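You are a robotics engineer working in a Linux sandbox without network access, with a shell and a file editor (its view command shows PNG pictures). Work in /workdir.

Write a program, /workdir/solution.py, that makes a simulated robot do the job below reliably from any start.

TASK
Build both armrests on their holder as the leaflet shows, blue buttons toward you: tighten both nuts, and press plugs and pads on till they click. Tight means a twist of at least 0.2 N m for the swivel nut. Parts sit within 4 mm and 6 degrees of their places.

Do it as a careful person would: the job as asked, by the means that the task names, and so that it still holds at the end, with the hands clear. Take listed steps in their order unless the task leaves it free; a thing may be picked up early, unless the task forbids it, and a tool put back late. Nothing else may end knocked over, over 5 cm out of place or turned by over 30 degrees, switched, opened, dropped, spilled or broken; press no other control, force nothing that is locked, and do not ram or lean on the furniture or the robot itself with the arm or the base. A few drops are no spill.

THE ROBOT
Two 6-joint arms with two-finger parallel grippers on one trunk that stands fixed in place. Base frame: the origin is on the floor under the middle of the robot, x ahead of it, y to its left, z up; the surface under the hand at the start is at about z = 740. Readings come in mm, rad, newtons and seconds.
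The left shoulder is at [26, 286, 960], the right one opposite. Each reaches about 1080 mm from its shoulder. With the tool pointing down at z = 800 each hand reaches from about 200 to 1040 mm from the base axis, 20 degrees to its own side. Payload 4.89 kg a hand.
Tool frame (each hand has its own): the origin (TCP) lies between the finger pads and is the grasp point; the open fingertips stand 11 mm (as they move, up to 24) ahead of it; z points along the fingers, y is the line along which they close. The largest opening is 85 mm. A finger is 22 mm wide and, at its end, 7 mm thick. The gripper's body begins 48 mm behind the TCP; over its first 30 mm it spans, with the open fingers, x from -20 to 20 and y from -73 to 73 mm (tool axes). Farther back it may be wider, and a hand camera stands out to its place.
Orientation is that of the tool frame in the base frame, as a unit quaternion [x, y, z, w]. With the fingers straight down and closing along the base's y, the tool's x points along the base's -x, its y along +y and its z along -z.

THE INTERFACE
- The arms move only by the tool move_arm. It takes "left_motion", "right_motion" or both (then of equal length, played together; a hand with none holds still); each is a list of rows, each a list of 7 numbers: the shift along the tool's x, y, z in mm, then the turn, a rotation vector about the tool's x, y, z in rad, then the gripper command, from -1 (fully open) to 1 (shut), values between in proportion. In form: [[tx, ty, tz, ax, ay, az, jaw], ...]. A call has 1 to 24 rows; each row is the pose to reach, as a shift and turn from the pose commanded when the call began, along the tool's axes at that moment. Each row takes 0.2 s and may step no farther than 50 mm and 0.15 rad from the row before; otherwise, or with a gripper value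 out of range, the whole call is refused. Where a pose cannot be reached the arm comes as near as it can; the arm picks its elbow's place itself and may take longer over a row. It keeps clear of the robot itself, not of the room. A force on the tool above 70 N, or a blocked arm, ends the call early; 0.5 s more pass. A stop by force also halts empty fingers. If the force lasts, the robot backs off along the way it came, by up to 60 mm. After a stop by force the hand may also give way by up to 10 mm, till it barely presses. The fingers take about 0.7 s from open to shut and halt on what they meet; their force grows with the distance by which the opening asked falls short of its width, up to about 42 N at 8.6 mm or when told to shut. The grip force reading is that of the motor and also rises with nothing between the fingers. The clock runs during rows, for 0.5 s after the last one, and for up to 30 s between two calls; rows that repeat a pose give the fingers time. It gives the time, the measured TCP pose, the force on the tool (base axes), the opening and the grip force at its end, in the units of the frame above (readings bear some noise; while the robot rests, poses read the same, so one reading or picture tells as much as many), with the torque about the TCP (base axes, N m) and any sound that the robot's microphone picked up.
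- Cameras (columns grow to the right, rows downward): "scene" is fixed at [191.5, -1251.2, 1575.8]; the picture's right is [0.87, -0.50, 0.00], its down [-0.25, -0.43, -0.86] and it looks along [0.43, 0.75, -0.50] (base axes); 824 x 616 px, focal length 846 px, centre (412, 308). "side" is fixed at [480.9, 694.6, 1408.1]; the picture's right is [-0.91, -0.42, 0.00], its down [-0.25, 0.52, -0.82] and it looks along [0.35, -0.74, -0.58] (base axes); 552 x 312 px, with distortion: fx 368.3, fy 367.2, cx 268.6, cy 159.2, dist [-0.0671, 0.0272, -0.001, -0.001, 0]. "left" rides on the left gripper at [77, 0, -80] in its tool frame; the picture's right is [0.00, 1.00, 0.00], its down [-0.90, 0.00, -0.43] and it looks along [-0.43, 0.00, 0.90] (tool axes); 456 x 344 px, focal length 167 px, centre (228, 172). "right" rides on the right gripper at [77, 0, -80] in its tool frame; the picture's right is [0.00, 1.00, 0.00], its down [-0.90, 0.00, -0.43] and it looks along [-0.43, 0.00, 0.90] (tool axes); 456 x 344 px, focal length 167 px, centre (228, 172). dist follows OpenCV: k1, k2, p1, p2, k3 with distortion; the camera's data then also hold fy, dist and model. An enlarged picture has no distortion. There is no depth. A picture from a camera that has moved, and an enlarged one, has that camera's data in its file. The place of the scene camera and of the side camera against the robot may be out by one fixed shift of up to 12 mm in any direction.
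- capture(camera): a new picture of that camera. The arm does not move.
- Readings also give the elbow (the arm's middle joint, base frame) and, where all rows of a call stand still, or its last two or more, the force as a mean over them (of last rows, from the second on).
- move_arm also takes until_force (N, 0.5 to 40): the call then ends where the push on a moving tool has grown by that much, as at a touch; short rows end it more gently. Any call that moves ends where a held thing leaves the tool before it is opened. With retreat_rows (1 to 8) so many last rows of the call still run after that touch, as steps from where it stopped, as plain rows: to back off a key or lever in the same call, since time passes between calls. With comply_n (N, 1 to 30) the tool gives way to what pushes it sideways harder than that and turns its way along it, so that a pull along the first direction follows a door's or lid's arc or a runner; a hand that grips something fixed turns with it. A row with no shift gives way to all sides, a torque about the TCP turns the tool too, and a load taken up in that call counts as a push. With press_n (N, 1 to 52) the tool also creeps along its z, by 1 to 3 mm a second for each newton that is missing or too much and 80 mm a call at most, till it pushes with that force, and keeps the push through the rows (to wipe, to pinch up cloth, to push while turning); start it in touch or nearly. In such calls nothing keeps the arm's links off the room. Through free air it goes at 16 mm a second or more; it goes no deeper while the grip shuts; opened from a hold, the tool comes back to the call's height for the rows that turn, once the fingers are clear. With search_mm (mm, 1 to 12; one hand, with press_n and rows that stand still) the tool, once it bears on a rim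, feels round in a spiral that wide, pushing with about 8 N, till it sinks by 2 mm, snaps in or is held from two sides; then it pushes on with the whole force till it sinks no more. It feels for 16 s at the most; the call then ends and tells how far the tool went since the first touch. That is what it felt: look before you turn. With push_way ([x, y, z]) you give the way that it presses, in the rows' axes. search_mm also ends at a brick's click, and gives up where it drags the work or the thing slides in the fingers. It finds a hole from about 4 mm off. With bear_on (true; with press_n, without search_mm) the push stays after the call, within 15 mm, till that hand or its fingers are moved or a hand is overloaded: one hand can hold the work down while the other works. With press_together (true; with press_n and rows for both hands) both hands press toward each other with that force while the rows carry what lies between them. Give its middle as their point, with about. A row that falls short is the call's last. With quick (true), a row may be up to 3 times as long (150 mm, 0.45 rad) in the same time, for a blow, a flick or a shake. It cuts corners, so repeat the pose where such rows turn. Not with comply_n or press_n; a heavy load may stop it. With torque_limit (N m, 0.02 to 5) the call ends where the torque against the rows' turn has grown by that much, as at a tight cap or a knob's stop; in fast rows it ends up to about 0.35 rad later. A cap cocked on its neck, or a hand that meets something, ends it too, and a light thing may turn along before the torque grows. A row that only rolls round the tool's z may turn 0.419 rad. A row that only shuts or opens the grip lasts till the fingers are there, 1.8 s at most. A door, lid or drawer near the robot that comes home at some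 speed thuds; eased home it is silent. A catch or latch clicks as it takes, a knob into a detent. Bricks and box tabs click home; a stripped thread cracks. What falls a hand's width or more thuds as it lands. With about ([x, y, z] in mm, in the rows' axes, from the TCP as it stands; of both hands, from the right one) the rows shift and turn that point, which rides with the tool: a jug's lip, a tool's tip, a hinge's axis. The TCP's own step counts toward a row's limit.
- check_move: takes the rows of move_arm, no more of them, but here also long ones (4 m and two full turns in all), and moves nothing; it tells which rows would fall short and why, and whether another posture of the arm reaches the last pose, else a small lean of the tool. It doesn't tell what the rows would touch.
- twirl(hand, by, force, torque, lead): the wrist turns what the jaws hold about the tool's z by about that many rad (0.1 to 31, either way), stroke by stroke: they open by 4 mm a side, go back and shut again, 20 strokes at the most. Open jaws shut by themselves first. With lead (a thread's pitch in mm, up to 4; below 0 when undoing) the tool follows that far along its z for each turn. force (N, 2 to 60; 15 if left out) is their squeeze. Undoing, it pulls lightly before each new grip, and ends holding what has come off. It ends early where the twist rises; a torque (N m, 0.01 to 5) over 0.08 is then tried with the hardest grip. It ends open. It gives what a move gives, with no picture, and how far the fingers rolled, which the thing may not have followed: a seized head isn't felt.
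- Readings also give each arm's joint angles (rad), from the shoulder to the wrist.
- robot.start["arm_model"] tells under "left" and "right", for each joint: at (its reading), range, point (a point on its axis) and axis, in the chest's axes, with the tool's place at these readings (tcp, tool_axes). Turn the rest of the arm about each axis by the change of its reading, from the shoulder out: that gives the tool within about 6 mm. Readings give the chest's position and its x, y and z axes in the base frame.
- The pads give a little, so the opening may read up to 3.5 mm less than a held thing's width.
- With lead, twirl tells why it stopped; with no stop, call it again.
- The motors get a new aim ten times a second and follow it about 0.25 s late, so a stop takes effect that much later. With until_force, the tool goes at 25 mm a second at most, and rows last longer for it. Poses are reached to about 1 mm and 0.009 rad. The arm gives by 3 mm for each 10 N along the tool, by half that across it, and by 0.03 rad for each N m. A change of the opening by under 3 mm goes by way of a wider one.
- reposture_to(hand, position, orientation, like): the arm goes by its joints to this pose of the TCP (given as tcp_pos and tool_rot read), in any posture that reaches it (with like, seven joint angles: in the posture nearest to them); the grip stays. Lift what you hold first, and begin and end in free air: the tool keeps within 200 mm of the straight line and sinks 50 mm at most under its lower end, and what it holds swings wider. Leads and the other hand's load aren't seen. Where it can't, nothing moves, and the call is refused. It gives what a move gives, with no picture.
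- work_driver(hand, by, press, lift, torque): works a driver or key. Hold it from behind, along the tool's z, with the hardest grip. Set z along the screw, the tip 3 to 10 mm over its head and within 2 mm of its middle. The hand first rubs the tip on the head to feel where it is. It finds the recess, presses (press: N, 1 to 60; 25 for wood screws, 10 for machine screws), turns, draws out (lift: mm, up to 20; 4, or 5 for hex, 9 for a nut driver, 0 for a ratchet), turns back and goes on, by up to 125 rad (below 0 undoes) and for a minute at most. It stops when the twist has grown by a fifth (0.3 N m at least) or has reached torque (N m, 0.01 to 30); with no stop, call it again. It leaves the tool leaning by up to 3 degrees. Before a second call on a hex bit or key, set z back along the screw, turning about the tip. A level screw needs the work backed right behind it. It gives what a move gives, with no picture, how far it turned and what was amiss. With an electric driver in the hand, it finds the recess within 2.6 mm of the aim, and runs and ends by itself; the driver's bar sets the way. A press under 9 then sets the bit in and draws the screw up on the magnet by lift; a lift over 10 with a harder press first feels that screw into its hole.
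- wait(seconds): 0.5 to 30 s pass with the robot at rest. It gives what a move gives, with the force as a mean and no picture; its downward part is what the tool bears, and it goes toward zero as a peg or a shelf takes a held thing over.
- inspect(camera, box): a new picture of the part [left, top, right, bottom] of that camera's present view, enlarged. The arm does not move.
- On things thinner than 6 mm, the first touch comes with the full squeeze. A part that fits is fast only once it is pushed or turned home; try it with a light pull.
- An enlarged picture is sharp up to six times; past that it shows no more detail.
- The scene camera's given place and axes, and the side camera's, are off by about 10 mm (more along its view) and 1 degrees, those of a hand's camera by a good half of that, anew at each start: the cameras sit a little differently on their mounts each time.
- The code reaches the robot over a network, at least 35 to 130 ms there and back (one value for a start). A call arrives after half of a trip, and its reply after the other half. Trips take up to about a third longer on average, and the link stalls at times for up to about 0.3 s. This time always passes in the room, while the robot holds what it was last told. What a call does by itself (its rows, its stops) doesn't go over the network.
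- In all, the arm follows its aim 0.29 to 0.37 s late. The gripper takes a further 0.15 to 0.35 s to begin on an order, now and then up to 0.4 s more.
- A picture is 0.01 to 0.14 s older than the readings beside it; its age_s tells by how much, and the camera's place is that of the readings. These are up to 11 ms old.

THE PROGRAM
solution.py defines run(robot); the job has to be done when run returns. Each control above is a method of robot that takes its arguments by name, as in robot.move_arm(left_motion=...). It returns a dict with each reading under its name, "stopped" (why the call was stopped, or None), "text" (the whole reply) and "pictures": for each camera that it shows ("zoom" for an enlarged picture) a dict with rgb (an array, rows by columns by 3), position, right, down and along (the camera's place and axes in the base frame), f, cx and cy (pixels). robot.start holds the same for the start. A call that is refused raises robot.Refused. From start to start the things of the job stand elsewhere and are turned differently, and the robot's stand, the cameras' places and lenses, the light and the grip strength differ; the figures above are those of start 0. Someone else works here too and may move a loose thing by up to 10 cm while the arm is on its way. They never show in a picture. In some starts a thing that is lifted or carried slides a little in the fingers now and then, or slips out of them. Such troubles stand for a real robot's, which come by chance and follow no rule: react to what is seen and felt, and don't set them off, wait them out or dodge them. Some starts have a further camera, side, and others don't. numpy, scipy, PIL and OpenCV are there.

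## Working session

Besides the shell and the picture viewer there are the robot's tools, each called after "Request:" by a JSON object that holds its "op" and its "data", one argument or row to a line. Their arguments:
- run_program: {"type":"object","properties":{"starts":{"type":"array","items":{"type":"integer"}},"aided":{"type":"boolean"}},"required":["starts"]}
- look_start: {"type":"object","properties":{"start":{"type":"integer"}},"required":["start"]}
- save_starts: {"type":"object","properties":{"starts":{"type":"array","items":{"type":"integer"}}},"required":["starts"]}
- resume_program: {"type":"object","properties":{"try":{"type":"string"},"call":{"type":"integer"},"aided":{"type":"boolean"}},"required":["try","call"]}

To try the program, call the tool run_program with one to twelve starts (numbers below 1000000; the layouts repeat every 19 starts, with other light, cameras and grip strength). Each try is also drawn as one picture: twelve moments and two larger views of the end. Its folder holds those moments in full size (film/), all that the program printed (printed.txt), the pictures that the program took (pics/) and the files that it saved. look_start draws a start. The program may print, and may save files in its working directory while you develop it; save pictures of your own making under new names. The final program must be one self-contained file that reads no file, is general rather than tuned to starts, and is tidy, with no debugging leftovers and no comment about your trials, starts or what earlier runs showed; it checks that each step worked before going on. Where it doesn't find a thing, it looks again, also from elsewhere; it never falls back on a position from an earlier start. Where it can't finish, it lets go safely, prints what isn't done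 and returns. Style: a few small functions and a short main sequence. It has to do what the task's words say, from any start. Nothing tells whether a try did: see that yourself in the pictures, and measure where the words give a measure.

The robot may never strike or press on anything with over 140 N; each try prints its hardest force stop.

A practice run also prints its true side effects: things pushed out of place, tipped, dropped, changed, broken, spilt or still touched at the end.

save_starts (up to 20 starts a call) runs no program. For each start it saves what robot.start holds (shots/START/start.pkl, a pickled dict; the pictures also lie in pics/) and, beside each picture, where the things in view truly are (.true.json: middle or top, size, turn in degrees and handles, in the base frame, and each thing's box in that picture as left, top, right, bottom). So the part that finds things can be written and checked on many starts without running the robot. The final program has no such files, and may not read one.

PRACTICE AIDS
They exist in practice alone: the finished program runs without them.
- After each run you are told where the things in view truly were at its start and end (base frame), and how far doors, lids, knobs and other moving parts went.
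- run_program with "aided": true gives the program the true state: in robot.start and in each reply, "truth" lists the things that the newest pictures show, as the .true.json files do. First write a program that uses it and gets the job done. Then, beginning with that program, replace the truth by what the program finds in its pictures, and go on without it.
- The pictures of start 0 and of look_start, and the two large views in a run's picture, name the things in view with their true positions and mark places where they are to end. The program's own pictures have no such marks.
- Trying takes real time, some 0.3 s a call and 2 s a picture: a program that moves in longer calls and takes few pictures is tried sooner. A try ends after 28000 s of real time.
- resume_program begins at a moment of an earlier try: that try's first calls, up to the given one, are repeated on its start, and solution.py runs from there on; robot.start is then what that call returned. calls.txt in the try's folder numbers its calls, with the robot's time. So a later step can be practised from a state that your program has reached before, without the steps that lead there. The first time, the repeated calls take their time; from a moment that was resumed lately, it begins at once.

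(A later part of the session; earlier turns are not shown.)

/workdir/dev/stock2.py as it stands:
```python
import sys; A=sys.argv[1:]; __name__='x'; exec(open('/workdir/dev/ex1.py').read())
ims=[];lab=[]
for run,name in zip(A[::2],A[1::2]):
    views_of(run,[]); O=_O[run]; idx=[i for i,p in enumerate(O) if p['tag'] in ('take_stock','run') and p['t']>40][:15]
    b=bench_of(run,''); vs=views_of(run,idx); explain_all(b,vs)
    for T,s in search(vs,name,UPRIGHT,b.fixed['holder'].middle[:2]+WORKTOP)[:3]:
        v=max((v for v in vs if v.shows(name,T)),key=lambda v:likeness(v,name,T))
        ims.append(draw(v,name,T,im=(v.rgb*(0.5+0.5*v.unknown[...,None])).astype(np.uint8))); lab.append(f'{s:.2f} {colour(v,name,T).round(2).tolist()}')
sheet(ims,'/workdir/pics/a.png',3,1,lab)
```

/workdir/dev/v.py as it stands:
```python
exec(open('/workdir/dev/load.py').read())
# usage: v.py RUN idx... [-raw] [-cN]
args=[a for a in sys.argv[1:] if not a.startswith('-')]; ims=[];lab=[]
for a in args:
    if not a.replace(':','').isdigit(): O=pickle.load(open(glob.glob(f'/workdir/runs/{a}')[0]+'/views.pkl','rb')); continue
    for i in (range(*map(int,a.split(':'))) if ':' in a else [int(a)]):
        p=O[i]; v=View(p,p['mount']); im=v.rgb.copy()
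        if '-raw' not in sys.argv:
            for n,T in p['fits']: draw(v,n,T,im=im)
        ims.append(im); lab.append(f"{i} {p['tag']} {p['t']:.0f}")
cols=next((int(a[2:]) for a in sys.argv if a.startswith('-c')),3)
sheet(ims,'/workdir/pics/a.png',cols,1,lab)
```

Request:
{"op": "run_program", "data": {
  "starts": [200,201,202,203,204,205,206,207,208,209,210,211]
}}

```text
start 200: the program ran to its end; ended at 1625 s after 601 calls; force stops 0; side effects: none; picture: runs/022_start200/film.png
truly, at the start (base frame, mm): armrest column middle [899.0, 117.0, 796.0], turned -84.0 degrees; guide collar middle [795.0, 474.0, 748.0], turned -71.0 degrees; armrest sleeve middle [892.0, 486.0, 821.0], turned 17.0 degrees; swivel latch middle [574.0, 238.0, 753.0], turned 38.0 degrees; swivel disc middle [663.0, 304.0, 744.0], turned -178.0 degrees; swivel plate middle [890.0, 312.0, 749.0], turned -93.0 degrees; brass spacer middle [693.0, 448.0, 744.0], turned 130.0 degrees; armrest column middle [536.0, -102.0, 796.0], turned -49.0 degrees; guide collar middle [908.0, -1.0, 748.0], turned 170.0 degrees; armrest sleeve middle [918.0, -362.0, 821.0], turned 110.0 degrees; swivel latch middle [813.0, 103.0, 753.0], turned -35.0 degrees; swivel disc middle [499.0, -250.0, 744.0], turned 16.0 degrees; swivel plate middle [811.0, -243.0, 749.0], turned -109.0 degrees; brass spacer middle [530.0, 131.0, 744.0], turned 48.0 degrees; glide plug middle [1028.0, 307.0, 750.0], turned 24.0 degrees; swivel nut middle [576.0, 316.0, 747.0], turned 180.0 degrees
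truly, at the end (base frame, mm): armrest column middle [751.0, 108.0, 808.0], turned 88.0 degrees; guide collar middle [752.0, 134.0, 770.0], turned -93.0 degrees; armrest sleeve middle [753.0, 134.0, 859.0], turned -91.0 degrees; swivel latch middle [715.0, 135.0, 903.0], turned 0.0 degrees; swivel disc middle [753.0, 135.0, 906.0], turned 145.0 degrees; swivel plate middle [752.0, 135.0, 919.0], turned -90.0 degrees; brass spacer middle [752.0, 135.0, 924.0], turned 124.0 degrees; armrest column middle [749.0, -28.0, 808.0], turned -92.0 degrees; guide collar middle [749.0, -54.0, 770.0], turned -92.0 degrees; armrest sleeve middle [749.0, -55.0, 859.0], turned -89.0 degrees; swivel latch middle [711.0, -55.0, 903.0], turned 1.0 degrees; swivel disc middle [749.0, -55.0, 906.0], turned 21.0 degrees; swivel plate middle [749.0, -55.0, 919.0], turned -90.0 degrees; brass spacer middle [749.0, -55.0, 924.0], turned 12.0 degrees; glide plug middle [752.0, 134.0, 866.0], turned 88.0 degrees; swivel nut middle [753.0, 134.0, 935.0], turned 141.0 degrees
775 the disc is not in the fingers.

start 201: the program ran to its end; ended at 2226 s after 847 calls; force stops 0; side effects: none; picture: runs/022_start201/film.png
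truly, at the start (base frame, mm): armrest column middle [829.0, 323.0, 796.0], turned 21.0 degrees; guide collar middle [999.0, 361.0, 748.0], turned 172.0 degrees; armrest sleeve middle [1139.0, 291.0, 821.0], turned 2.0 degrees; swivel latch middle [922.0, -126.0, 753.0], turned -21.0 degrees; swivel disc middle [643.0, 144.0, 744.0], turned -60.0 degrees; swivel plate middle [982.0, 241.0, 749.0], turned -83.0 degrees; brass spacer middle [761.0, 156.0, 744.0], turned -168.0 degrees; armrest column middle [937.0, -368.0, 796.0], turned -112.0 degrees; guide collar middle [573.0, -279.0, 748.0], turned -78.0 degrees; armrest sleeve middle [1033.0, -438.0, 821.0], turned 20.0 degrees; swivel latch middle [662.0, -112.0, 753.0], turned 105.0 degrees; swivel disc middle [653.0, -412.0, 744.0], turned 57.0 degrees; swivel plate middle [640.0, -492.0, 749.0], turned 84.0 degrees; brass spacer middle [766.0, -129.0, 744.0], turned 89.0 degrees; glide plug middle [928.0, 440.0, 750.0], turned 73.0 degrees; swivel nut middle [712.0, -35.0, 747.0], turned -81.0 degrees
truly, at the end (base frame, mm): armrest column middle [851.0, 8.0, 808.0], turned 88.0 degrees; guide collar middle [852.0, 34.0, 770.0], turned 87.0 degrees; armrest sleeve middle [852.0, 34.0, 859.0], turned -90.0 degrees; swivel latch middle [811.0, -154.0, 903.0], turned 0.0 degrees; swivel disc middle [852.0, 34.0, 906.0], turned -82.0 degrees; swivel plate middle [852.0, 35.0, 919.0], turned -90.0 degrees; brass spacer middle [852.0, 34.0, 924.0], turned -175.0 degrees; armrest column middle [849.0, -128.0, 808.0], turned -92.0 degrees; guide collar middle [848.0, -154.0, 770.0], turned -93.0 degrees; armrest sleeve middle [847.0, -154.0, 859.0], turned -90.0 degrees; swivel latch middle [815.0, 34.0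, 903.0], turned -180.0 degrees; swivel disc middle [847.0, -154.0, 906.0], turned 112.0 degrees; swivel plate middle [847.0, -154.0, 919.0], turned 90.0 degrees; brass spacer middle [847.0, -154.0, 924.0], turned 81.0 degrees; glide plug middle [852.0, 34.0, 866.0], turned 88.0 degrees; swivel nut middle [852.0, 34.0, 935.0], turned -81.0 degrees
295 the pad is not in the fingers.
373 the pad is not in the fingers.
444 the pad is not where it was.

start 202: the program ran to its end; ended at 1784 s after 644 calls; force stops 0; side effects: none; picture: runs/022_start202/film.png
truly, at the start (base frame, mm): armrest column middle [938.0, 496.0, 796.0], turned -62.0 degrees; guide collar middle [947.0, -26.0, 748.0], turned 111.0 degrees; armrest sleeve middle [932.0, 372.0, 821.0], turned -178.0 degrees; swivel latch middle [780.0, 61.0, 753.0], turned 143.0 degrees; swivel disc middle [798.0, 450.0, 744.0], turned 170.0 degrees; swivel plate middle [953.0, 239.0, 749.0], turned -90.0 degrees; brass spacer middle [678.0, 395.0, 744.0], turned 130.0 degrees; armrest column middle [951.0, -118.0, 796.0], turned -42.0 degrees; guide collar middle [710.0, 29.0, 748.0], turned 8.0 degrees; armrest sleeve middle [1031.0, -431.0, 821.0], turned 43.0 degrees; swivel latch middle [846.0, -454.0, 753.0], turned -142.0 degrees; swivel disc middle [763.0, -508.0, 744.0], turned 122.0 degrees; swivel plate middle [902.0, -250.0, 749.0], turned -98.0 degrees; brass spacer middle [1020.0, -309.0, 744.0], turned 117.0 degrees; glide plug middle [866.0, 323.0, 750.0], turned 40.0 degrees; swivel nut middle [602.0, 168.0, 747.0], turned 32.0 degrees
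truly, at the end (base frame, mm): armrest column middle [851.0, 58.0, 808.0], turned 88.0 degrees; guide collar middle [849.0, -105.0, 770.0], turned 88.0 degrees; armrest sleeve middle [851.0, 84.0, 859.0], turned -90.0 degrees; swivel latch middle [814.0, 85.0, 904.0], turned 180.0 degrees; swivel disc middle [852.0, 84.0, 906.0], turned 149.0 degrees; swivel plate middle [851.0, 84.0, 919.0], turned -91.0 degrees; brass spacer middle [851.0, 84.0, 924.0], turned 93.0 degrees; armrest column middle [849.0, -79.0, 808.0], turned -92.0 degrees; guide collar middle [851.0, 84.0, 770.0], turned 88.0 degrees; armrest sleeve middle [848.0, -105.0, 859.0], turned -91.0 degrees; swivel latch middle [812.0, -105.0, 903.0], turned -91.0 degrees; swivel disc middle [848.0, -106.0, 906.0], turned 146.0 degrees; swivel plate middle [848.0, -105.0, 919.0], turned -91.0 degrees; brass spacer middle [848.0, -105.0, 924.0], turned 126.0 degrees; glide plug middle [852.0, 84.0, 866.0], turned -92.0 degrees; swivel nut middle [851.0, 84.0, 935.0], turned -32.0 degrees
857 the plate is not in the fingers.
1688 the pad is not in the fingers.

start 203: the program ran to its end; ended at 1674 s after 594 calls; force stops 0; side effects: none; picture: runs/022_start203/film.png
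truly, at the start (base frame, mm): armrest column middle [853.0, 316.0, 796.0], turned -42.0 degrees; guide collar middle [662.0, -15.0, 748.0], turned 135.0 degrees; armrest sleeve middle [989.0, 349.0, 821.0], turned 174.0 degrees; swivel latch middle [673.0, 361.0, 753.0], turned -143.0 degrees; swivel disc middle [889.0, 500.0, 744.0], turned -33.0 degrees; swivel plate middle [925.0, 29.0, 749.0], turned -38.0 degrees; brass spacer middle [737.0, -71.0, 744.0], turned 180.0 degrees; armrest column middle [1080.0, -350.0, 796.0], turned -123.0 degrees; guide collar middle [812.0, -444.0, 748.0], turned 67.0 degrees; armrest sleeve middle [810.0, -363.0, 821.0], turned 93.0 degrees; swivel latch middle [714.0, -180.0, 753.0], turned -99.0 degrees; swivel disc middle [540.0, -161.0, 744.0], turned -84.0 degrees; swivel plate middle [874.0, -283.0, 749.0], turned -88.0 degrees; brass spacer middle [925.0, -124.0, 744.0], turned -93.0 degrees; glide plug middle [733.0, 309.0, 750.0], turned -101.0 degrees; swivel nut middle [718.0, 115.0, 747.0], turned -7.0 degrees
truly, at the end (base frame, mm): armrest column middle [801.0, 58.0, 808.0], turned 88.0 degrees; guide collar middle [802.0, 85.0, 770.0], turned 87.0 degrees; armrest sleeve middle [803.0, 85.0, 859.0], turned -90.0 degrees; swivel latch middle [765.0, 84.0, 903.0], turned -180.0 degrees; swivel disc middle [802.0, 84.0, 906.0], turned -55.0 degrees; swivel plate middle [802.0, 84.0, 919.0], turned -91.0 degrees; brass spacer middle [802.0, 84.0, 924.0], turned -119.0 degrees; armrest column middle [799.0, -78.0, 808.0], turned -92.0 degrees; guide collar middle [798.0, -105.0, 770.0], turned 88.0 degrees; armrest sleeve middle [798.0, -105.0, 859.0], turned -89.0 degrees; swivel latch middle [762.0,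 -105.0, 903.0], turned -89.0 degrees; swivel disc middle [798.0, -104.0, 906.0], turned -74.0 degrees; swivel plate middle [799.0, -104.0, 919.0], turned -90.0 degrees; brass spacer middle [798.0, -104.0, 924.0], turned -129.0 degrees; glide plug middle [802.0, 85.0, 866.0], turned -91.0 degrees; swivel nut middle [803.0, 85.0, 935.0], turned -56.0 degrees

start 204: the program ran to its end; ended at 1594 s after 544 calls; force stops 0; side effects: none; picture: runs/022_start204/film.png
truly, at the start (base frame, mm): armrest column middle [861.0, 414.0, 796.0], turned 118.0 degrees; guide collar middle [600.0, 77.0, 748.0], turned -48.0 degrees; armrest sleeve middle [999.0, 431.0, 821.0], turned -64.0 degrees; swivel latch middle [747.0, -212.0, 753.0], turned 90.0 degrees; swivel disc middle [607.0, 350.0, 744.0], turned -134.0 degrees; swivel plate middle [905.0, 311.0, 749.0], turned 85.0 degrees; brass spacer middle [861.0, -2.0, 744.0], turned 121.0 degrees; armrest column middle [582.0, -295.0, 796.0], turned -10.0 degrees; guide collar middle [803.0, -121.0, 748.0], turned 147.0 degrees; armrest sleeve middle [1105.0, -337.0, 821.0], turned 97.0 degrees; swivel latch middle [889.0, -309.0, 753.0], turned -117.0 degrees; swivel disc middle [666.0, -144.0, 744.0], turned -48.0 degrees; swivel plate middle [916.0, -221.0, 749.0], turned -95.0 degrees; brass spacer middle [539.0, -95.0, 744.0], turned 28.0 degrees; glide plug middle [875.0, 124.0, 750.0], turned 40.0 degrees; swivel nut middle [570.0, 219.0, 747.0], turned 29.0 degrees
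truly, at the end (base frame, mm): armrest column middle [801.0, 108.0, 808.0], turned 88.0 degrees; guide collar middle [801.0, 134.0, 770.0], turned -93.0 degrees; armrest sleeve middle [802.0, 134.0, 859.0], turned -91.0 degrees; swivel latch middle [765.0, 134.0, 903.0], turned 90.0 degrees; swivel disc middle [802.0, 133.0, 906.0], turned -177.0 degrees; swivel plate middle [803.0, 134.0, 919.0], turned 89.0 degrees; brass spacer middle [802.0, 134.0, 924.0], turned -147.0 degrees; armrest column middle [799.0, -29.0, 808.0], turned -92.0 degrees; guide collar middle [799.0, -56.0, 770.0], turned 88.0 degrees; armrest sleeve middle [798.0, -55.0, 859.0], turned -90.0 degrees; swivel latch middle [762.0, -55.0, 903.0], turned -91.0 degrees; swivel disc middle [798.0, -56.0, 906.0], turned -46.0 degrees; swivel plate middle [798.0, -55.0, 919.0], turned -90.0 degrees; brass spacer middle [798.0, -55.0, 924.0], turned 67.0 degrees; glide plug middle [802.0, 134.0, 866.0], turned 87.0 degrees; swivel nut middle [802.0, 134.0, 935.0], turned -12.0 degrees
156 the spacer is not in the fingers.

start 205: the program ran to its end; ended at 1681 s after 554 calls; force stops 0; side effects: none; picture: runs/022_start205/film.png
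truly, at the start (base frame, mm): armrest column middle [781.0, 420.0, 796.0], turned 15.0 degrees; guide collar middle [759.0, 197.0, 748.0], turned 71.0 degrees; armrest sleeve middle [1025.0, 361.0, 821.0], turned 171.0 degrees; swivel latch middle [970.0, 46.0, 753.0], turned 131.0 degrees; swivel disc middle [743.0, 87.0, 744.0], turned 130.0 degrees; swivel plate middle [898.0, 231.0, 749.0], turned 66.0 degrees; brass spacer middle [651.0, -99.0, 744.0], turned 162.0 degrees; armrest column middle [1022.0, -387.0, 796.0], turned 74.0 degrees; guide collar middle [862.0, -419.0, 748.0], turned 3.0 degrees; armrest sleeve middle [598.0, -413.0, 821.0], turned 29.0 degrees; swivel latch middle [716.0, -143.0, 753.0], turned 127.0 degrees; swivel disc middle [799.0, -433.0, 744.0], turned -26.0 degrees; swivel plate middle [521.0, -146.0, 749.0], turned 48.0 degrees; brass spacer middle [919.0, -59.0, 744.0], turned 35.0 degrees; glide plug middle [936.0, 327.0, 750.0], turned 86.0 degrees; swivel nut middle [641.0, 5.0, 747.0], turned 163.0 degrees
truly, at the end (base frame, mm): armrest column middle [801.0, 8.0, 808.0], turned 88.0 degrees; guide collar middle [802.0, 34.0, 770.0], turned 88.0 degrees; armrest sleeve middle [802.0, 34.0, 859.0], turned -90.0 degrees; swivel latch middle [765.0, 34.0, 903.0], turned 180.0 degrees; swivel disc middle [802.0, 33.0, 906.0], turned 168.0 degrees; swivel plate middle [802.0, 33.0, 919.0], turned 89.0 degrees; brass spacer middle [797.0, -155.0, 924.0], turned 156.0 degrees; armrest column middle [799.0, -128.0, 808.0], turned -92.0 degrees; guide collar middle [798.0, -155.0, 770.0], turned 86.0 degrees; armrest sleeve middle [798.0, -155.0, 859.0], turned -90.0 degrees; swivel latch middle [761.0, -155.0, 903.0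], turned 90.0 degrees; swivel disc middle [797.0, -155.0, 906.0], turned -18.0 degrees; swivel plate middle [798.0, -155.0, 919.0], turned 90.0 degrees; brass spacer middle [802.0, 33.0, 924.0], turned 59.0 degrees; glide plug middle [802.0, 34.0, 866.0], turned 88.0 degrees; swivel nut middle [802.0, 34.0, 935.0], turned 163.0 degrees
483 the plug is not in the fingers.

start 206: the program ran to its end; ended at 1692 s after 627 calls; force stops 0; side effects: none; picture: runs/022_start206/film.png
truly, at the start (base frame, mm): armrest column middle [1024.0, 216.0, 796.0], turned -98.0 degrees; guide collar middle [905.0, 476.0, 748.0], turned -90.0 degrees; armrest sleeve middle [680.0, 366.0, 821.0], turned 166.0 degrees; swivel latch middle [592.0, 31.0, 753.0], turned 64.0 degrees; swivel disc middle [780.0, 336.0, 744.0], turned 77.0 degrees; swivel plate middle [839.0, 220.0, 749.0], turned -110.0 degrees; brass spacer middle [725.0, -137.0, 744.0], turned 145.0 degrees; armrest column middle [1058.0, -504.0, 796.0], turned -132.0 degrees; guide collar middle [657.0, -61.0, 748.0], turned 35.0 degrees; armrest sleeve middle [922.0, -467.0, 821.0], turned -4.0 degrees; swivel latch middle [665.0, -329.0, 753.0], turned 134.0 degrees; swivel disc middle [656.0, -428.0, 744.0], turned 71.0 degrees; swivel plate middle [877.0, -65.0, 749.0], turned -2.0 degrees; brass spacer middle [1021.0, -360.0, 744.0], turned -79.0 degrees; glide plug middle [976.0, 310.0, 750.0], turned -134.0 degrees; swivel nut middle [612.0, 268.0, 747.0], turned 93.0 degrees
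truly, at the end (base frame, mm): armrest column middle [801.0, 8.0, 808.0], turned 87.0 degrees; guide collar middle [802.0, 35.0, 770.0], turned -93.0 degrees; armrest sleeve middle [803.0, 34.0, 859.0], turned -90.0 degrees; swivel latch middle [766.0, 34.0, 903.0], turned 90.0 degrees; swivel disc middle [802.0, 34.0, 906.0], turned 57.0 degrees; swivel plate middle [803.0, 35.0, 919.0], turned -90.0 degrees; brass spacer middle [803.0, 34.0, 924.0], turned -100.0 degrees; armrest column middle [799.0, -129.0, 808.0], turned -92.0 degrees; guide collar middle [798.0, -155.0, 770.0], turned 87.0 degrees; armrest sleeve middle [798.0, -156.0, 859.0], turned -91.0 degrees; swivel latch middle [761.0, -155.0, 903.0], turned 179.0 degrees; swivel disc middle [798.0, -156.0, 906.0], turned 77.0 degrees; swivel plate middle [798.0, -156.0, 919.0], turned 90.0 degrees; brass spacer middle [798.0, -156.0, 924.0], turned -55.0 degrees; glide plug middle [802.0, 34.0, 866.0], turned -92.0 degrees; swivel nut middle [802.0, 34.0, 935.0], turned 61.0 degrees
766 the disc is not in the fingers.

start 207: the program ran to its end; ended at 362 s after 176 calls; force stops 0; side effects: none; picture: runs/022_start207/film.png
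truly, at the start (base frame, mm): armrest column middle [697.0, 280.0, 796.0], turned -156.0 degrees; guide collar middle [909.0, -86.0, 748.0], turned 134.0 degrees; armrest sleeve middle [1027.0, 257.0, 821.0], turned -22.0 degrees; swivel latch middle [681.0, -172.0, 753.0], turned 147.0 degrees; swivel disc middle [676.0, 406.0, 744.0], turned -37.0 degrees; swivel plate middle [868.0, 245.0, 749.0], turned -126.0 degrees; brass spacer middle [569.0, -62.0, 744.0], turned -26.0 degrees; armrest column middle [1017.0, -369.0, 796.0], turned 100.0 degrees; guide collar middle [891.0, -178.0, 748.0], turned -120.0 degrees; armrest sleeve middle [810.0, -542.0, 821.0], turned 92.0 degrees; swivel latch middle [840.0, -51.0, 753.0], turned -176.0 degrees; swivel disc middle [544.0, -157.0, 744.0], turned 129.0 degrees; swivel plate middle [897.0, -392.0, 749.0], turned 15.0 degrees; brass spacer middle [681.0, -86.0, 744.0], turned 29.0 degrees; glide plug middle [566.0, 137.0, 750.0], turned 158.0 degrees; swivel nut middle [649.0, 112.0, 747.0], turned -159.0 degrees
truly, at the end (base frame, mm): armrest column middle [697.0, 280.0, 796.0], turned -156.0 degrees; guide collar middle [909.0, -86.0, 748.0], turned 134.0 degrees; armrest sleeve middle [1027.0, 257.0, 821.0], turned -22.0 degrees; swivel latch middle [681.0, -172.0, 753.0], turned 147.0 degrees; swivel disc middle [676.0, 406.0, 744.0], turned -37.0 degrees; swivel plate middle [868.0, 245.0, 749.0], turned -126.0 degrees; brass spacer middle [569.0, -62.0, 744.0], turned -26.0 degrees; armrest column middle [1017.0, -369.0, 796.0], turned 100.0 degrees; guide collar middle [891.0, -178.0, 748.0], turned -120.0 degrees; armrest sleeve middle [810.0, -542.0, 821.0], turned 92.0 degrees; swivel latch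 middle [840.0, -51.0, 753.0], turned -176.0 degrees; swivel disc middle [544.0, -157.0, 744.0], turned 129.0 degrees; swivel plate middle [897.0, -392.0, 749.0], turned 15.0 degrees; brass spacer middle [681.0, -86.0, 744.0], turned 29.0 degrees; glide plug middle [566.0, 137.0, 750.0], turned 158.0 degrees; swivel nut middle [649.0, 112.0, 747.0], turned -159.0 degrees
229 the hands can't get at the plate.
246 the hands can't get at the plate.
262 the hands can't get at the plate.
278 the hands can't get at the plate.
294 the hands can't get at the plate.
309 the hands can't get at the plate.
325 the hands can't get at the plate.
340 the hands can't get at the plate.
356 the hands can't get at the plate.
356 Stopped: the column has failed too often. Not done: right column, left column, right collar, left collar, right plug, left plug, right sleeve, left sl

start 208: the program ran to its end; ended at 1765 s after 609 calls; force stops 0; side effects: none; picture: runs/022_start208/film.png
truly, at the start (base frame, mm): armrest column middle [994.0, 157.0, 796.0], turned 96.0 degrees; guide collar middle [469.0, -34.0, 748.0], turned -71.0 degrees; armrest sleeve middle [876.0, 314.0, 821.0], turned -29.0 degrees; swivel latch middle [864.0, -246.0, 753.0], turned 153.0 degrees; swivel disc middle [698.0, 234.0, 744.0], turned 120.0 degrees; swivel plate middle [794.0, 130.0, 749.0], turned -113.0 degrees; brass spacer middle [569.0, 239.0, 744.0], turned -43.0 degrees; armrest column middle [1096.0, -453.0, 796.0], turned 168.0 degrees; guide collar middle [657.0, -562.0, 748.0], turned 49.0 degrees; armrest sleeve middle [949.0, -546.0, 821.0], turned -84.0 degrees; swivel latch middle [521.0, -424.0, 753.0], turned 47.0 degrees; swivel disc middle [598.0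, -306.0, 744.0], turned -152.0 degrees; swivel plate middle [839.0, -426.0, 749.0], turned -93.0 degrees; brass spacer middle [662.0, -231.0, 744.0], turned -157.0 degrees; glide plug middle [631.0, 202.0, 750.0], turned 5.0 degrees; swivel nut middle [893.0, -39.0, 747.0], turned 131.0 degrees
truly, at the end (base frame, mm): armrest column middle [751.0, -91.0, 808.0], turned 88.0 degrees; guide collar middle [752.0, -65.0, 770.0], turned -92.0 degrees; armrest sleeve middle [752.0, -65.0, 859.0], turned -90.0 degrees; swivel latch middle [715.0, -64.0, 903.0], turned 0.0 degrees; swivel disc middle [752.0, -64.0, 906.0], turned 99.0 degrees; swivel plate middle [752.0, -64.0, 919.0], turned -91.0 degrees; brass spacer middle [751.0, -65.0, 924.0], turned -65.0 degrees; armrest column middle [749.0, -228.0, 808.0], turned -92.0 degrees; guide collar middle [748.0, -254.0, 770.0], turned 88.0 degrees; armrest sleeve middle [748.0, -255.0, 859.0], turned -90.0 degrees; swivel disc middle [748.0, -254.0, 906.0], turned -163.0 degrees; swivel plate middle [749.0, -255.0, 919.0], turned -90.0 degrees; brass spacer middle [749.0, -254.0, 924.0], turned -172.0 degrees; glide plug middle [752.0, -65.0, 866.0], turned -92.0 degrees; swivel nut middle [752.0, -65.0, 935.0], turned -167.0 degrees; armrest pad middle [752.0, -64.0, 935.0], turned -91.0 degrees
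1098 the nut is not in the fingers.

start 209: the program ran to its end; ended at 1588 s after 592 calls; force stops 0; side effects: none; picture: runs/022_start209/film.png
truly, at the start (base frame, mm): armrest column middle [1041.0, 284.0, 796.0], turned 158.0 degrees; guide collar middle [864.0, 235.0, 748.0], turned 62.0 degrees; armrest sleeve middle [854.0, 348.0, 821.0], turned 2.0 degrees; swivel latch middle [719.0, 41.0, 753.0], turned 51.0 degrees; swivel disc middle [661.0, -26.0, 744.0], turned 126.0 degrees; swivel plate middle [948.0, 107.0, 749.0], turned -91.0 degrees; brass spacer middle [710.0, 231.0, 744.0], turned -167.0 degrees; armrest column middle [1006.0, -614.0, 796.0], turned 54.0 degrees; guide collar middle [744.0, -409.0, 748.0], turned 68.0 degrees; armrest sleeve middle [856.0, -697.0, 821.0], turned 54.0 degrees; swivel latch middle [929.0, -498.0, 753.0], turned 110.0 degrees; swivel disc middle [839.0, -464.0, 744.0], turned -144.0 degrees; swivel plate middle [895.0, -370.0, 749.0], turned 103.0 degrees; brass spacer middle [682.0, -310.0, 744.0], turned 3.0 degrees; glide plug middle [630.0, 201.0, 750.0], turned -161.0 degrees; swivel nut middle [773.0, 281.0, 747.0], turned -164.0 degrees
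truly, at the end (base frame, mm): armrest column middle [801.0, -92.0, 808.0], turned 88.0 degrees; guide collar middle [802.0, -66.0, 770.0], turned -93.0 degrees; armrest sleeve middle [801.0, -65.0, 859.0], turned -90.0 degrees; swivel latch middle [764.0, -65.0, 903.0], turned 89.0 degrees; swivel disc middle [801.0, -65.0, 906.0], turned 134.0 degrees; swivel plate middle [801.0, -65.0, 919.0], turned -91.0 degrees; brass spacer middle [801.0, -65.0, 924.0], turned -174.0 degrees; armrest column middle [799.0, -229.0, 808.0], turned -92.0 degrees; guide collar middle [798.0, -256.0, 770.0], turned 89.0 degrees; armrest sleeve middle [798.0, -256.0, 859.0], turned -90.0 degrees; swivel latch middle [762.0, -256.0, 903.0], turned 179.0 degrees; swivel disc middle [798.0, -256.0, 906.0], turned -120.0 degrees; swivel plate middle [799.0, -255.0, 919.0], turned 90.0 degrees; brass spacer middle [798.0, -255.0, 924.0], turned 42.0 degrees; glide plug middle [802.0, -66.0, 866.0], turned -91.0 degrees; swivel nut middle [801.0, -65.0, 935.0], turned 150.0 degrees
596 the latch is not in the fingers.

start 210: the program ran to its end; ended at 1656 s after 537 calls; force stops 0; side effects: none; picture: runs/022_start210/film.png
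truly, at the start (base frame, mm): armrest column middle [1027.0, 386.0, 796.0], turned -153.0 degrees; guide collar middle [562.0, 174.0, 748.0], turned 72.0 degrees; armrest sleeve middle [852.0, 440.0, 821.0], turned -114.0 degrees; swivel latch middle [712.0, -3.0, 753.0], turned -62.0 degrees; swivel disc middle [657.0, 398.0, 744.0], turned -33.0 degrees; swivel plate middle [793.0, 285.0, 749.0], turned -97.0 degrees; brass spacer middle [596.0, 319.0, 744.0], turned -69.0 degrees; armrest column middle [939.0, -45.0, 796.0], turned -73.0 degrees; guide collar middle [616.0, -328.0, 748.0], turned 17.0 degrees; armrest sleeve middle [957.0, -419.0, 821.0], turned 53.0 degrees; swivel latch middle [830.0, -497.0, 753.0], turned 135.0 degrees; swivel disc middle [838.0, -394.0, 744.0], turned 65.0 degrees; swivel plate middle [942.0, -290.0, 749.0], turned -68.0 degrees; brass spacer middle [675.0, -222.0, 744.0], turned 114.0 degrees; glide plug middle [632.0, -17.0, 750.0], turned 109.0 degrees; swivel nut middle [920.0, 342.0, 747.0], turned 22.0 degrees
truly, at the end (base frame, mm): armrest column middle [801.0, 58.0, 808.0], turned 88.0 degrees; guide collar middle [801.0, 84.0, 770.0], turned 86.0 degrees; armrest sleeve middle [802.0, 85.0, 859.0], turned -91.0 degrees; swivel latch middle [766.0, 85.0, 903.0], turned -91.0 degrees; swivel disc middle [802.0, 84.0, 906.0], turned -55.0 degrees; swivel plate middle [803.0, 84.0, 919.0], turned -90.0 degrees; brass spacer middle [803.0, 84.0, 924.0], turned -67.0 degrees; armrest column middle [799.0, -79.0, 808.0], turned -92.0 degrees; guide collar middle [798.0, -105.0, 770.0], turned 86.0 degrees; armrest sleeve middle [799.0, -105.0, 859.0], turned -90.0 degrees; swivel latch middle [762.0, -106.0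, 903.0], turned 180.0 degrees; swivel disc middle [799.0, -106.0, 906.0], turned 75.0 degrees; swivel plate middle [799.0, -106.0, 919.0], turned -91.0 degrees; brass spacer middle [799.0, -106.0, 924.0], turned 143.0 degrees; glide plug middle [802.0, 85.0, 866.0], turned 87.0 degrees; swivel nut middle [802.0, 85.0, 935.0], turned -23.0 degrees
461 the pad is not in the fingers.

start 211: the program ran to its end; ended at 1551 s after 536 calls; force stops 0; side effects: none; picture: runs/022_start211/film.png
truly, at the start (base frame, mm): armrest column middle [545.0, 158.0, 796.0], turned -8.0 degrees; guide collar middle [663.0, 1.0, 748.0], turned 114.0 degrees; armrest sleeve middle [975.0, 290.0, 821.0], turned -12.0 degrees; swivel latch middle [746.0, 275.0, 753.0], turned 81.0 degrees; swivel disc middle [896.0, 188.0, 744.0], turned -142.0 degrees; swivel plate middle [1027.0, 101.0, 749.0], turned -98.0 degrees; brass spacer middle [864.0, 276.0, 744.0], turned -71.0 degrees; armrest column middle [1008.0, -478.0, 796.0], turned -104.0 degrees; guide collar middle [644.0, -231.0, 748.0], turned -96.0 degrees; armrest sleeve middle [648.0, -628.0, 821.0], turned 21.0 degrees; swivel latch middle [567.0, -402.0, 753.0], turned -27.0 degrees; swivel disc middle [604.0, -491.0, 744.0], turned -51.0 degrees; swivel plate middle [846.0, -444.0, 749.0], turned -85.0 degrees; brass spacer middle [647.0, -387.0, 744.0], turned -138.0 degrees; glide plug middle [789.0, 109.0, 750.0], turned 47.0 degrees; swivel nut middle [517.0, 248.0, 747.0], turned -133.0 degrees
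truly, at the end (base frame, mm): armrest column middle [751.0, -92.0, 808.0], turned 88.0 degrees; guide collar middle [752.0, -65.0, 770.0], turned 87.0 degrees; armrest sleeve middle [753.0, -65.0, 859.0], turned -90.0 degrees; swivel latch middle [716.0, -65.0, 903.0], turned 90.0 degrees; swivel disc middle [753.0, -66.0, 906.0], turned -163.0 degrees; swivel plate middle [753.0, -66.0, 919.0], turned -90.0 degrees; brass spacer middle [753.0, -66.0, 924.0], turned -62.0 degrees; armrest column middle [749.0, -229.0, 808.0], turned -92.0 degrees; guide collar middle [748.0, -255.0, 770.0], turned -93.0 degrees; armrest sleeve middle [748.0, -255.0, 859.0], turned -90.0 degrees; swivel latch middle [711.0, -255.0, 903.0], turned 0.0 degrees; swivel disc middle [748.0, -255.0, 906.0], turned -27.0 degrees; swivel plate middle [747.0, -255.0, 919.0], turned -90.0 degrees; glide plug middle [752.0, -65.0, 866.0], turned 88.0 degrees; swivel nut middle [753.0, -65.0, 935.0], turned -177.0 degrees; armrest pad middle [753.0, -66.0, 935.0], turned 90.0 degrees
```

```bash
cd /workdir; cat dev/log.sh; for d in runs/022*; do echo "$d snaps $(grep -c "snap" $d/log.txt) torque $(grep -c 'rose to the torque' $d/log.txt) slip $(grep -c 'slip, at' $d/log.txt) crack $(grep -c 'crack' $d/log.txt) thud $(grep -c 'thud' $d/log.txt) $(tail -1 $d/log.txt)"; done; cut -c1-260 runs/022_start207/log.txt | head -40
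```

```text
sed -e 's/stopped in row \([0-9]*\) ([a-z]* hand): the force on the tool changed.*as far along as/STOP\1/' $1/printed.txt | cut -c1-230 | grep -v '^right_\|^chest\|^left_'
runs/022_start200 snaps 4 torque 2 slip 0 crack 0 thud 0 1625#601 end cpu 171
runs/022_start201 snaps 4 torque 2 slip 0 crack 0 thud 0 2226#847 end cpu 215
runs/022_start202 snaps 4 torque 2 slip 0 crack 0 thud 0 1784#644 end cpu 202
runs/022_start203 snaps 4 torque 2 slip 0 crack 0 thud 0 1674#594 end cpu 180
runs/022_start204 snaps 4 torque 2 slip 0 crack 0 thud 0 1594#544 end cpu 155
runs/022_start205 snaps 4 torque 2 slip 0 crack 0 thud 0 1681#554 end cpu 177
runs/022_start206 snaps 4 torque 2 slip 0 crack 0 thud 0 1692#627 end cpu 160
runs/022_start207 snaps 0 torque 0 slip 0 crack 0 thud 0 362#176 end cpu 102
runs/022_start208 snaps 4 torque 2 slip 0 crack 0 thud 0 1765#609 end cpu 219
runs/022_start209 snaps 4 torque 2 slip 0 crack 0 thud 0 1588#592 end cpu 158
runs/022_start210 snaps 4 torque 2 slip 0 crack 0 thud 0 1656#537 end cpu 252
runs/022_start211 snaps 4 torque 2 slip 0 crack 0 thud 0 1551#536 end cpu 193
23#13 cal right [749.6 -60.4 739.7   0. ] 0.45 [ 3.8 -2.7 -5.2  0.2  0.3 -0.9]
50#24 cal left [749.8 -60.4 739.7  -0.1] 0.49 [-7.2  3.7  8.1 -0.2 -0.1 -0.1]
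177#88     search plate (0,) [([1043.0, 191.0, 763.0], 0.23), ([859.0, -380.0, 763.0], 0.07), ([914.0, -353.0, 763.0], 0.07)]
198#95   examine 41 plate [1043.  191.  763.] [(array([1073.7,  228.6,  766.7, -153.5,   -1. , -104.2]), array([1078.,  221.,  764.]))] cpu 76 []
198#95 update 26 15 () missing [] cpu 77
198#95 stock missing [] ['holder', 'leaflet']
198#95 == column -1 cpu 77
198#95 shove plate [1077.7  220.5  764.4] None
198#95 !! Looking again: the hands can't get at the plate.
229#103 update 44 4 () missing [] cpu 82
229#103 == column -1 cpu 82
229#103 shove plate [1077.7  220.5  764.4] None
229#103 !! Looking again: the hands can't get at the plate.
246#112 update 48 4 () missing [] cpu 85
246#112 == column -1 cpu 85
246#112 shove plate [1077.7  220.5  764.4] None
246#112 !! Looking again: the hands can't get at the plate.
262#121 update 52 4 () missing [] cpu 88
262#121 == column -1 cpu 88
262#121 shove plate [1077.7  220.5  764.4] None
262#121 !! Looking again: the hands can't get at the plate.
278#130 update 56 4 () missing [] cpu 90
278#130 == column -1 cpu 90
278#130 shove plate [1077.7  220.5  764.4] None
278#130 !! Looking again: the hands can't get at the plate.
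294#139 update 60 4 () missing [] cpu 92
294#139 == column -1 cpu 92
294#139 shove plate [1077.7  220.5  764.4] None
294#139 !! Looking again: the hands can't get at the plate.
309#148 update 64 4 () missing [] cpu 94
309#148 == column -1 cpu 94
309#148 shove plate [1077.7  220.5  764.4] None
309#148 !! Looking again: the hands can't get at the plate.
325#157 update 68 4 () missing [] cpu 96
325#157 == column -1 cpu 96
325#157 shove plate [1077.7  220.5  764.4] None
325#157 !! Looking again: the hands can't get at the plate.
340#166 update 72 4 () missing [] cpu 99
340#166 == column -1 cpu 99
340#166 shove plate [1077.7  220.5  764.4] None
```

View /workdir/runs/022_start201/film.png

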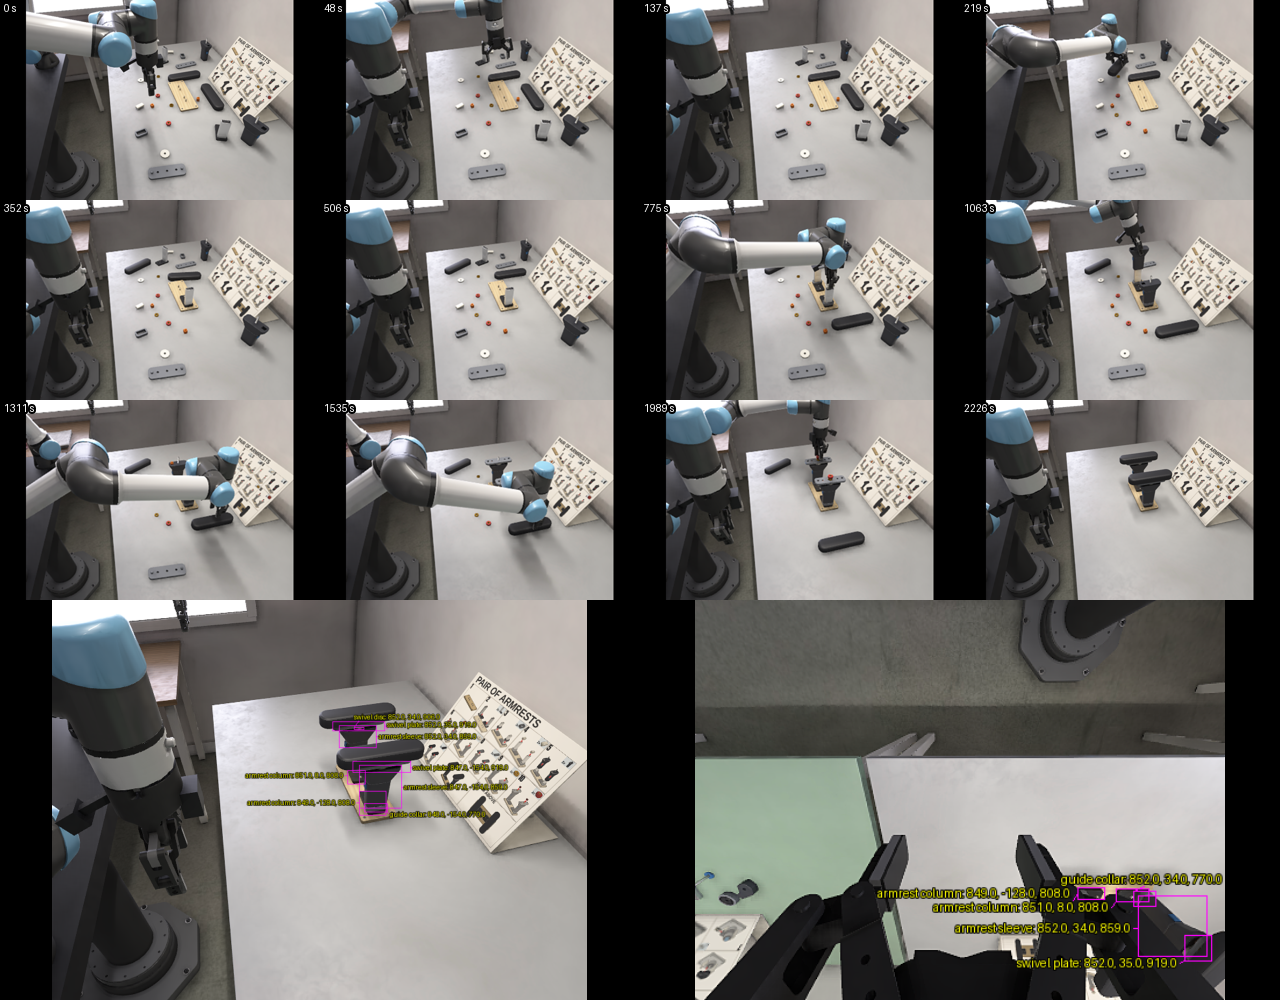

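```bash
cd /workdir; export OMP_NUM_THREADS=1 OPENBLAS_NUM_THREADS=1; for d in runs/022*; do grep -B4 -A3 "not in the fingers\|not where" $d/log.txt | grep -v "inspected\|seen\| == " | cut -c1-215 | sed "s/^/${d: -3} /" | sed 's/  */ /g'; done; python dev/stock2.py 022_start207 plate; cp pics/a.png pics/b.png; python dev/v.py 022_start207 41:44; python -c "
import cv2,numpy as np
cv2.imwrite('pics/a.png',np.vstack([cv2.imread('pics/b.png'),cv2.imread('pics/a.png')]))"
```

```text
200 754#347 put_on disc arm1 cost 10 w40 L0/0 from [663.1 304.4 739.7 6. 0. 0. ] to [749.7 135.6 901.7 -14.3 0. 0. ]
200 764#351 close 75 [0.1 0.4 0. 0. ] 0.46
200 775#356 !! Looking again: the disc is not in the fingers.
200 786#364 search disc (0,) [([611.0, 241.0, 743.0], 0.7), ([617.0, 226.0, 743.0], 0.11), ([764.0, 40.0, 760.0], 0.03)]
200 806#371 examine 80 disc [611. 241. 743.] [(array([611.3, 241.4, 739.7, 10. , 0. , 0. ]), array([611., 241., 743.]))] cpu 139 []
200 806#371 update 76 4 () missing [] cpu 139
201 267#112 restage pad arm-1 cost 18 w58 L30/30 from [919.1 100.8 739.7 0.7 0. 0. ] to [ 925.1 -299.2 739.7 -0. 0. 0. ]
201 280#115 close 36 [-0.3 -0.3 0. -0. ] 0.64
201 288#118 took w 57.8 29.7
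201 291#119 right [918.6 100.8 900.8] w 0.0 stopped in row 8 (right hand): the held thing left the tool; the commanded pose is now the measured one [] 
201 295#121 !! Looking again: the pad is not in the fingers.
201 325#133 search pad (0,) [([920.0, 100.0, 756.0], 0.76), ([960.0, 156.0, 756.0], 0.07), ([997.0, 243.0, 756.0], 0.03)]
201 339#140 examine 41 pad [920. 100. 756.] [(array([920.3, 100.6, 739.7, 169.5, 0. , 0. ]), array([920., 101., 756.]))] cpu 95 []
201 339#140 update 37 4 () missing [] cpu 95
201 --
201 339#140 restage pad arm-1 cost 37 w58 L30/30 from [920.3 100.6 739.7 169.5 0. 0. ] to [ 925.1 -299.2 739.7 -180. 0. 0. ]
201 358#144 close 44 [0.7 0.5 0. 0.3] 0.71
201 366#147 took w 58.9 30.2
201 369#148 right [914.2 99. 925.3] w 0.0 stopped in row 9 (right hand): the held thing left the tool; the commanded pose is now the measured one [] 
201 373#150 !! Looking again: the pad is not in the fingers.
201 404#162 search pad (0,) [([915.0, 86.0, 756.0], 0.52), ([1235.0, 178.0, 768.0], 0.04), ([907.0, 26.0, 756.0], 0.03)]
201 419#169 examine 49 pad [915. 86. 756.] [(array([912.7, 83.7, 747.5, -0.1, 0.3, -17.4]), array([913., 89., 763.]))] cpu 111 []
201 419#169 update 45 4 () missing [] cpu 111
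201 419#169 restage pad arm-1 cost 42 w58 L43/40 from [912.7 83.7 747.5 -0.1 0.3 -17.4] to [ 925.1 -299.2 739.7 -30. 0. 0. ]
201 441#173 close 52 [-1.1 -1.7 -0.5 0.7] 0.04
201 444#175 !! Looking again: the pad is not where it was.
201 475#187 search pad (0,) [([968.0, 119.0, 756.0], 0.75), ([958.0, 115.0, 768.0], 0.29), ([1055.0, 117.0, 755.0], 0.21)]
201 490#194 examine 57 pad [968. 119. 756.] [(array([968.1, 118.6, 739.7, -1. , 0. , 0. ]), array([968., 119., 756.]))] cpu 126 []
201 490#194 update 53 4 () missing [] cpu 127
202 831#364 put_on plate arm-1 cost 7 w48 L0/0 from [ 902.3 -249.6 739.7 171.8 0. 0. ] to [ 849. -106. 909.7 179.4 0. 0. ]
202 842#368 close 82 [0.8 0.3 0. 0.1] 0.49
202 850#371 took w 48.2 35.2
202 853#372 right [ 890.2 -220.4 906.4] w 0.0 stopped in row 11 (right hand): the held thing left the tool; the commanded pose is now the measured one [] 
202 857#374 !! Looking again: the plate is not in the fingers.
202 --
202 1662#591 put_on pad arm1 cost 6 w58 L0/0 from [725.3 250.3 739.7 0. 0. 0. ] to [851.1 84. 919.7 -4.6 0. 0. ]
202 1673#595 close 132 [ 1.3 -0.2 0. -0.2] 0.67
202 1681#598 took w 57.9 34.6
202 1684#599 left [728.5 250.2 863.4] w 0.0 stopped in row 8 (left hand): the held thing left the tool; the commanded pose is now the measured one [] 
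202 1688#601 !! Looking again: the pad is not in the fingers.
202 1697#609 search pad (0,) [([725.0, 249.0, 756.0], 0.59), ([722.0, 236.0, 768.0], 0.3), ([728.0, 205.0, 768.0], 0.07)]
202 1712#616 examine 137 pad [725. 249. 756.] [(array([725.5, 248.5, 739.7, 2.4, 0. , 0. ]), array([725., 249., 756.]))] cpu 197 []
202 1712#616 update 133 4 () missing [] cpu 197
204 100#56 restage spacer arm-1 cost 20 w22 L0/0 from [861.6 -1.7 739.7 6. 0. 0. ] to [620.6 -5.2 739.7 30. 0. 0. ]
204 140#60 close 26 [-0. 0.2 0. 0. ] 0.36
204 147#63 took w 20.6 33.7
204 152#64 right [626.3 -1.7 806.3] w 0.2 stopped in row 18 (right hand): the held thing left the tool; the commanded pose is now the measured one [] 
204 156#66 !! Looking again: the spacer is not in the fingers.
204 178#76 search spacer (0,) [([684.0, -4.0, 743.0], 0.66), ([628.0, -300.0, 751.0], 0.02), ([613.0, -285.0, 751.0], 0.01)]
204 197#83 examine 31 spacer [684. -4. 743.] [(array([684.5, -4.4, 739.7, 12. , 0. , 0. ]), array([685., -4., 743.]))] cpu 83 []
204 197#83 update 27 4 () missing [] cpu 83
205 461#184 put_on plug arm1 cost 11 w23 L5/5 from [935.3 327.3 739.7 175.7 0. 0. ] to [ 799.7 34.7 853.7 -179.7 0. 0. ]
205 471#187 close 50 [-0.3 0.1 0. 0.2] 0.39
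205 483#192 !! Looking again: the plug is not in the fingers.
205 494#200 search plug (0,) [([887.0, 415.0, 750.0], 0.37), ([875.0, 419.0, 762.0], 0.32), ([874.0, 397.0, 760.0], 0.29)]
205 522#207 examine 55 plug [887. 415. 750.] [(array([887.7, 415. , 739.7, 54.7, 0. , 0. ]), array([888., 415., 750.]))] cpu 120 []
205 522#207 update 51 4 () missing [] cpu 120
206 743#322 put_on disc arm-1 cost 10 w40 L0/0 from [ 655.1 -428. 739.7 6. 0. 0. ] to [ 800.3 -155.8 901.7 13.3 0. 0. ]
206 754#326 close 74 [-0.2 -0.3 0. 0. ] 0.45
206 766#331 !! Looking again: the disc is not in the fingers.
206 776#339 search disc (0,) [([691.0, -382.0, 743.0], 0.68), ([980.0, -170.0, 760.0], 0.09), ([986.0, -417.0, 760.0], 0.06)]
206 795#346 examine 79 disc [ 691. -382. 743.] [(array([ 691.1, -381.7, 738. , 10. , -0.2, 0. ]), array([ 691., -382., 742.]))] cpu 122 []
206 795#346 update 75 4 () missing [] cpu 122
208 1072#454 put_on nut arm-1 cost 6 w25.5 L0/0 from [ 655.4 -459.9 739.7 6. 0. 0. ] to [ 752.3 -255.3 934.2 0.6 0. 0. ]
208 1084#458 close 96 [-0.2 -0.3 0. 0. ] 0.33
208 1092#461 took w 25.4 26.8
208 1095#462 right [ 701.7 -362.1 927.9] w 0.0 stopped in row 13 (right hand): the held thing left the tool; the commanded pose is now the measured one [] 
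208 1098#464 !! Looking again: the nut is not in the fingers.
209 571#257 put_on latch arm-1 cost 11 w16 L0/0 from [ 929.1 -498.1 739.7 19.6 0. 0. ] to [ 764.9 -256. 892.7 0.9 0. 0. ]
209 584#262 close 60 [-0.1 -0.6 0. 0.6] 0.43
209 596#267 !! Looking again: the latch is not in the fingers.
209 605#275 search latch (0,) [([893.0, -421.0, 754.0], 0.58), ([907.0, -417.0, 748.0], 0.01)]
209 623#282 examine 65 latch [ 893. -421. 754.] [(array([ 893. , -420.8, 739.7, 36.3, 0. , 0. ]), array([ 893., -421., 754.]))] cpu 116 []
209 623#282 update 61 4 () missing [] cpu 116
210 413#154 restage pad arm1 cost 16 w58 L5/5 from [855.5 145.2 739.7 167.2 0. 0. ] to [ 600.3 149.6 739.7 -180. 0. 0. ]
210 440#157 close 44 [-1. 0.5 0. -0. ] 0.61
210 449#160 took w 58.8 25.7
210 457#162 left [600.3 148.2 795.8] w 0.1 stopped in row 7 (left hand): the held thing left the tool; the commanded pose is now the measured one [] 
210 461#164 !! Looking again: the pad is not in the fingers.
210 482#174 search pad (0,) [([605.0, 145.0, 756.0], 0.64), ([606.0, 137.0, 768.0], 0.12), ([607.0, 166.0, 768.0], 0.08)]
210 498#181 examine 49 pad [605. 145. 756.] [(array([605.2, 145.3, 739.7, -3. , 0. , 0. ]), array([605., 145., 756.]))] cpu 197 []
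210 498#181 update 45 4 () missing [] cpu 197
```

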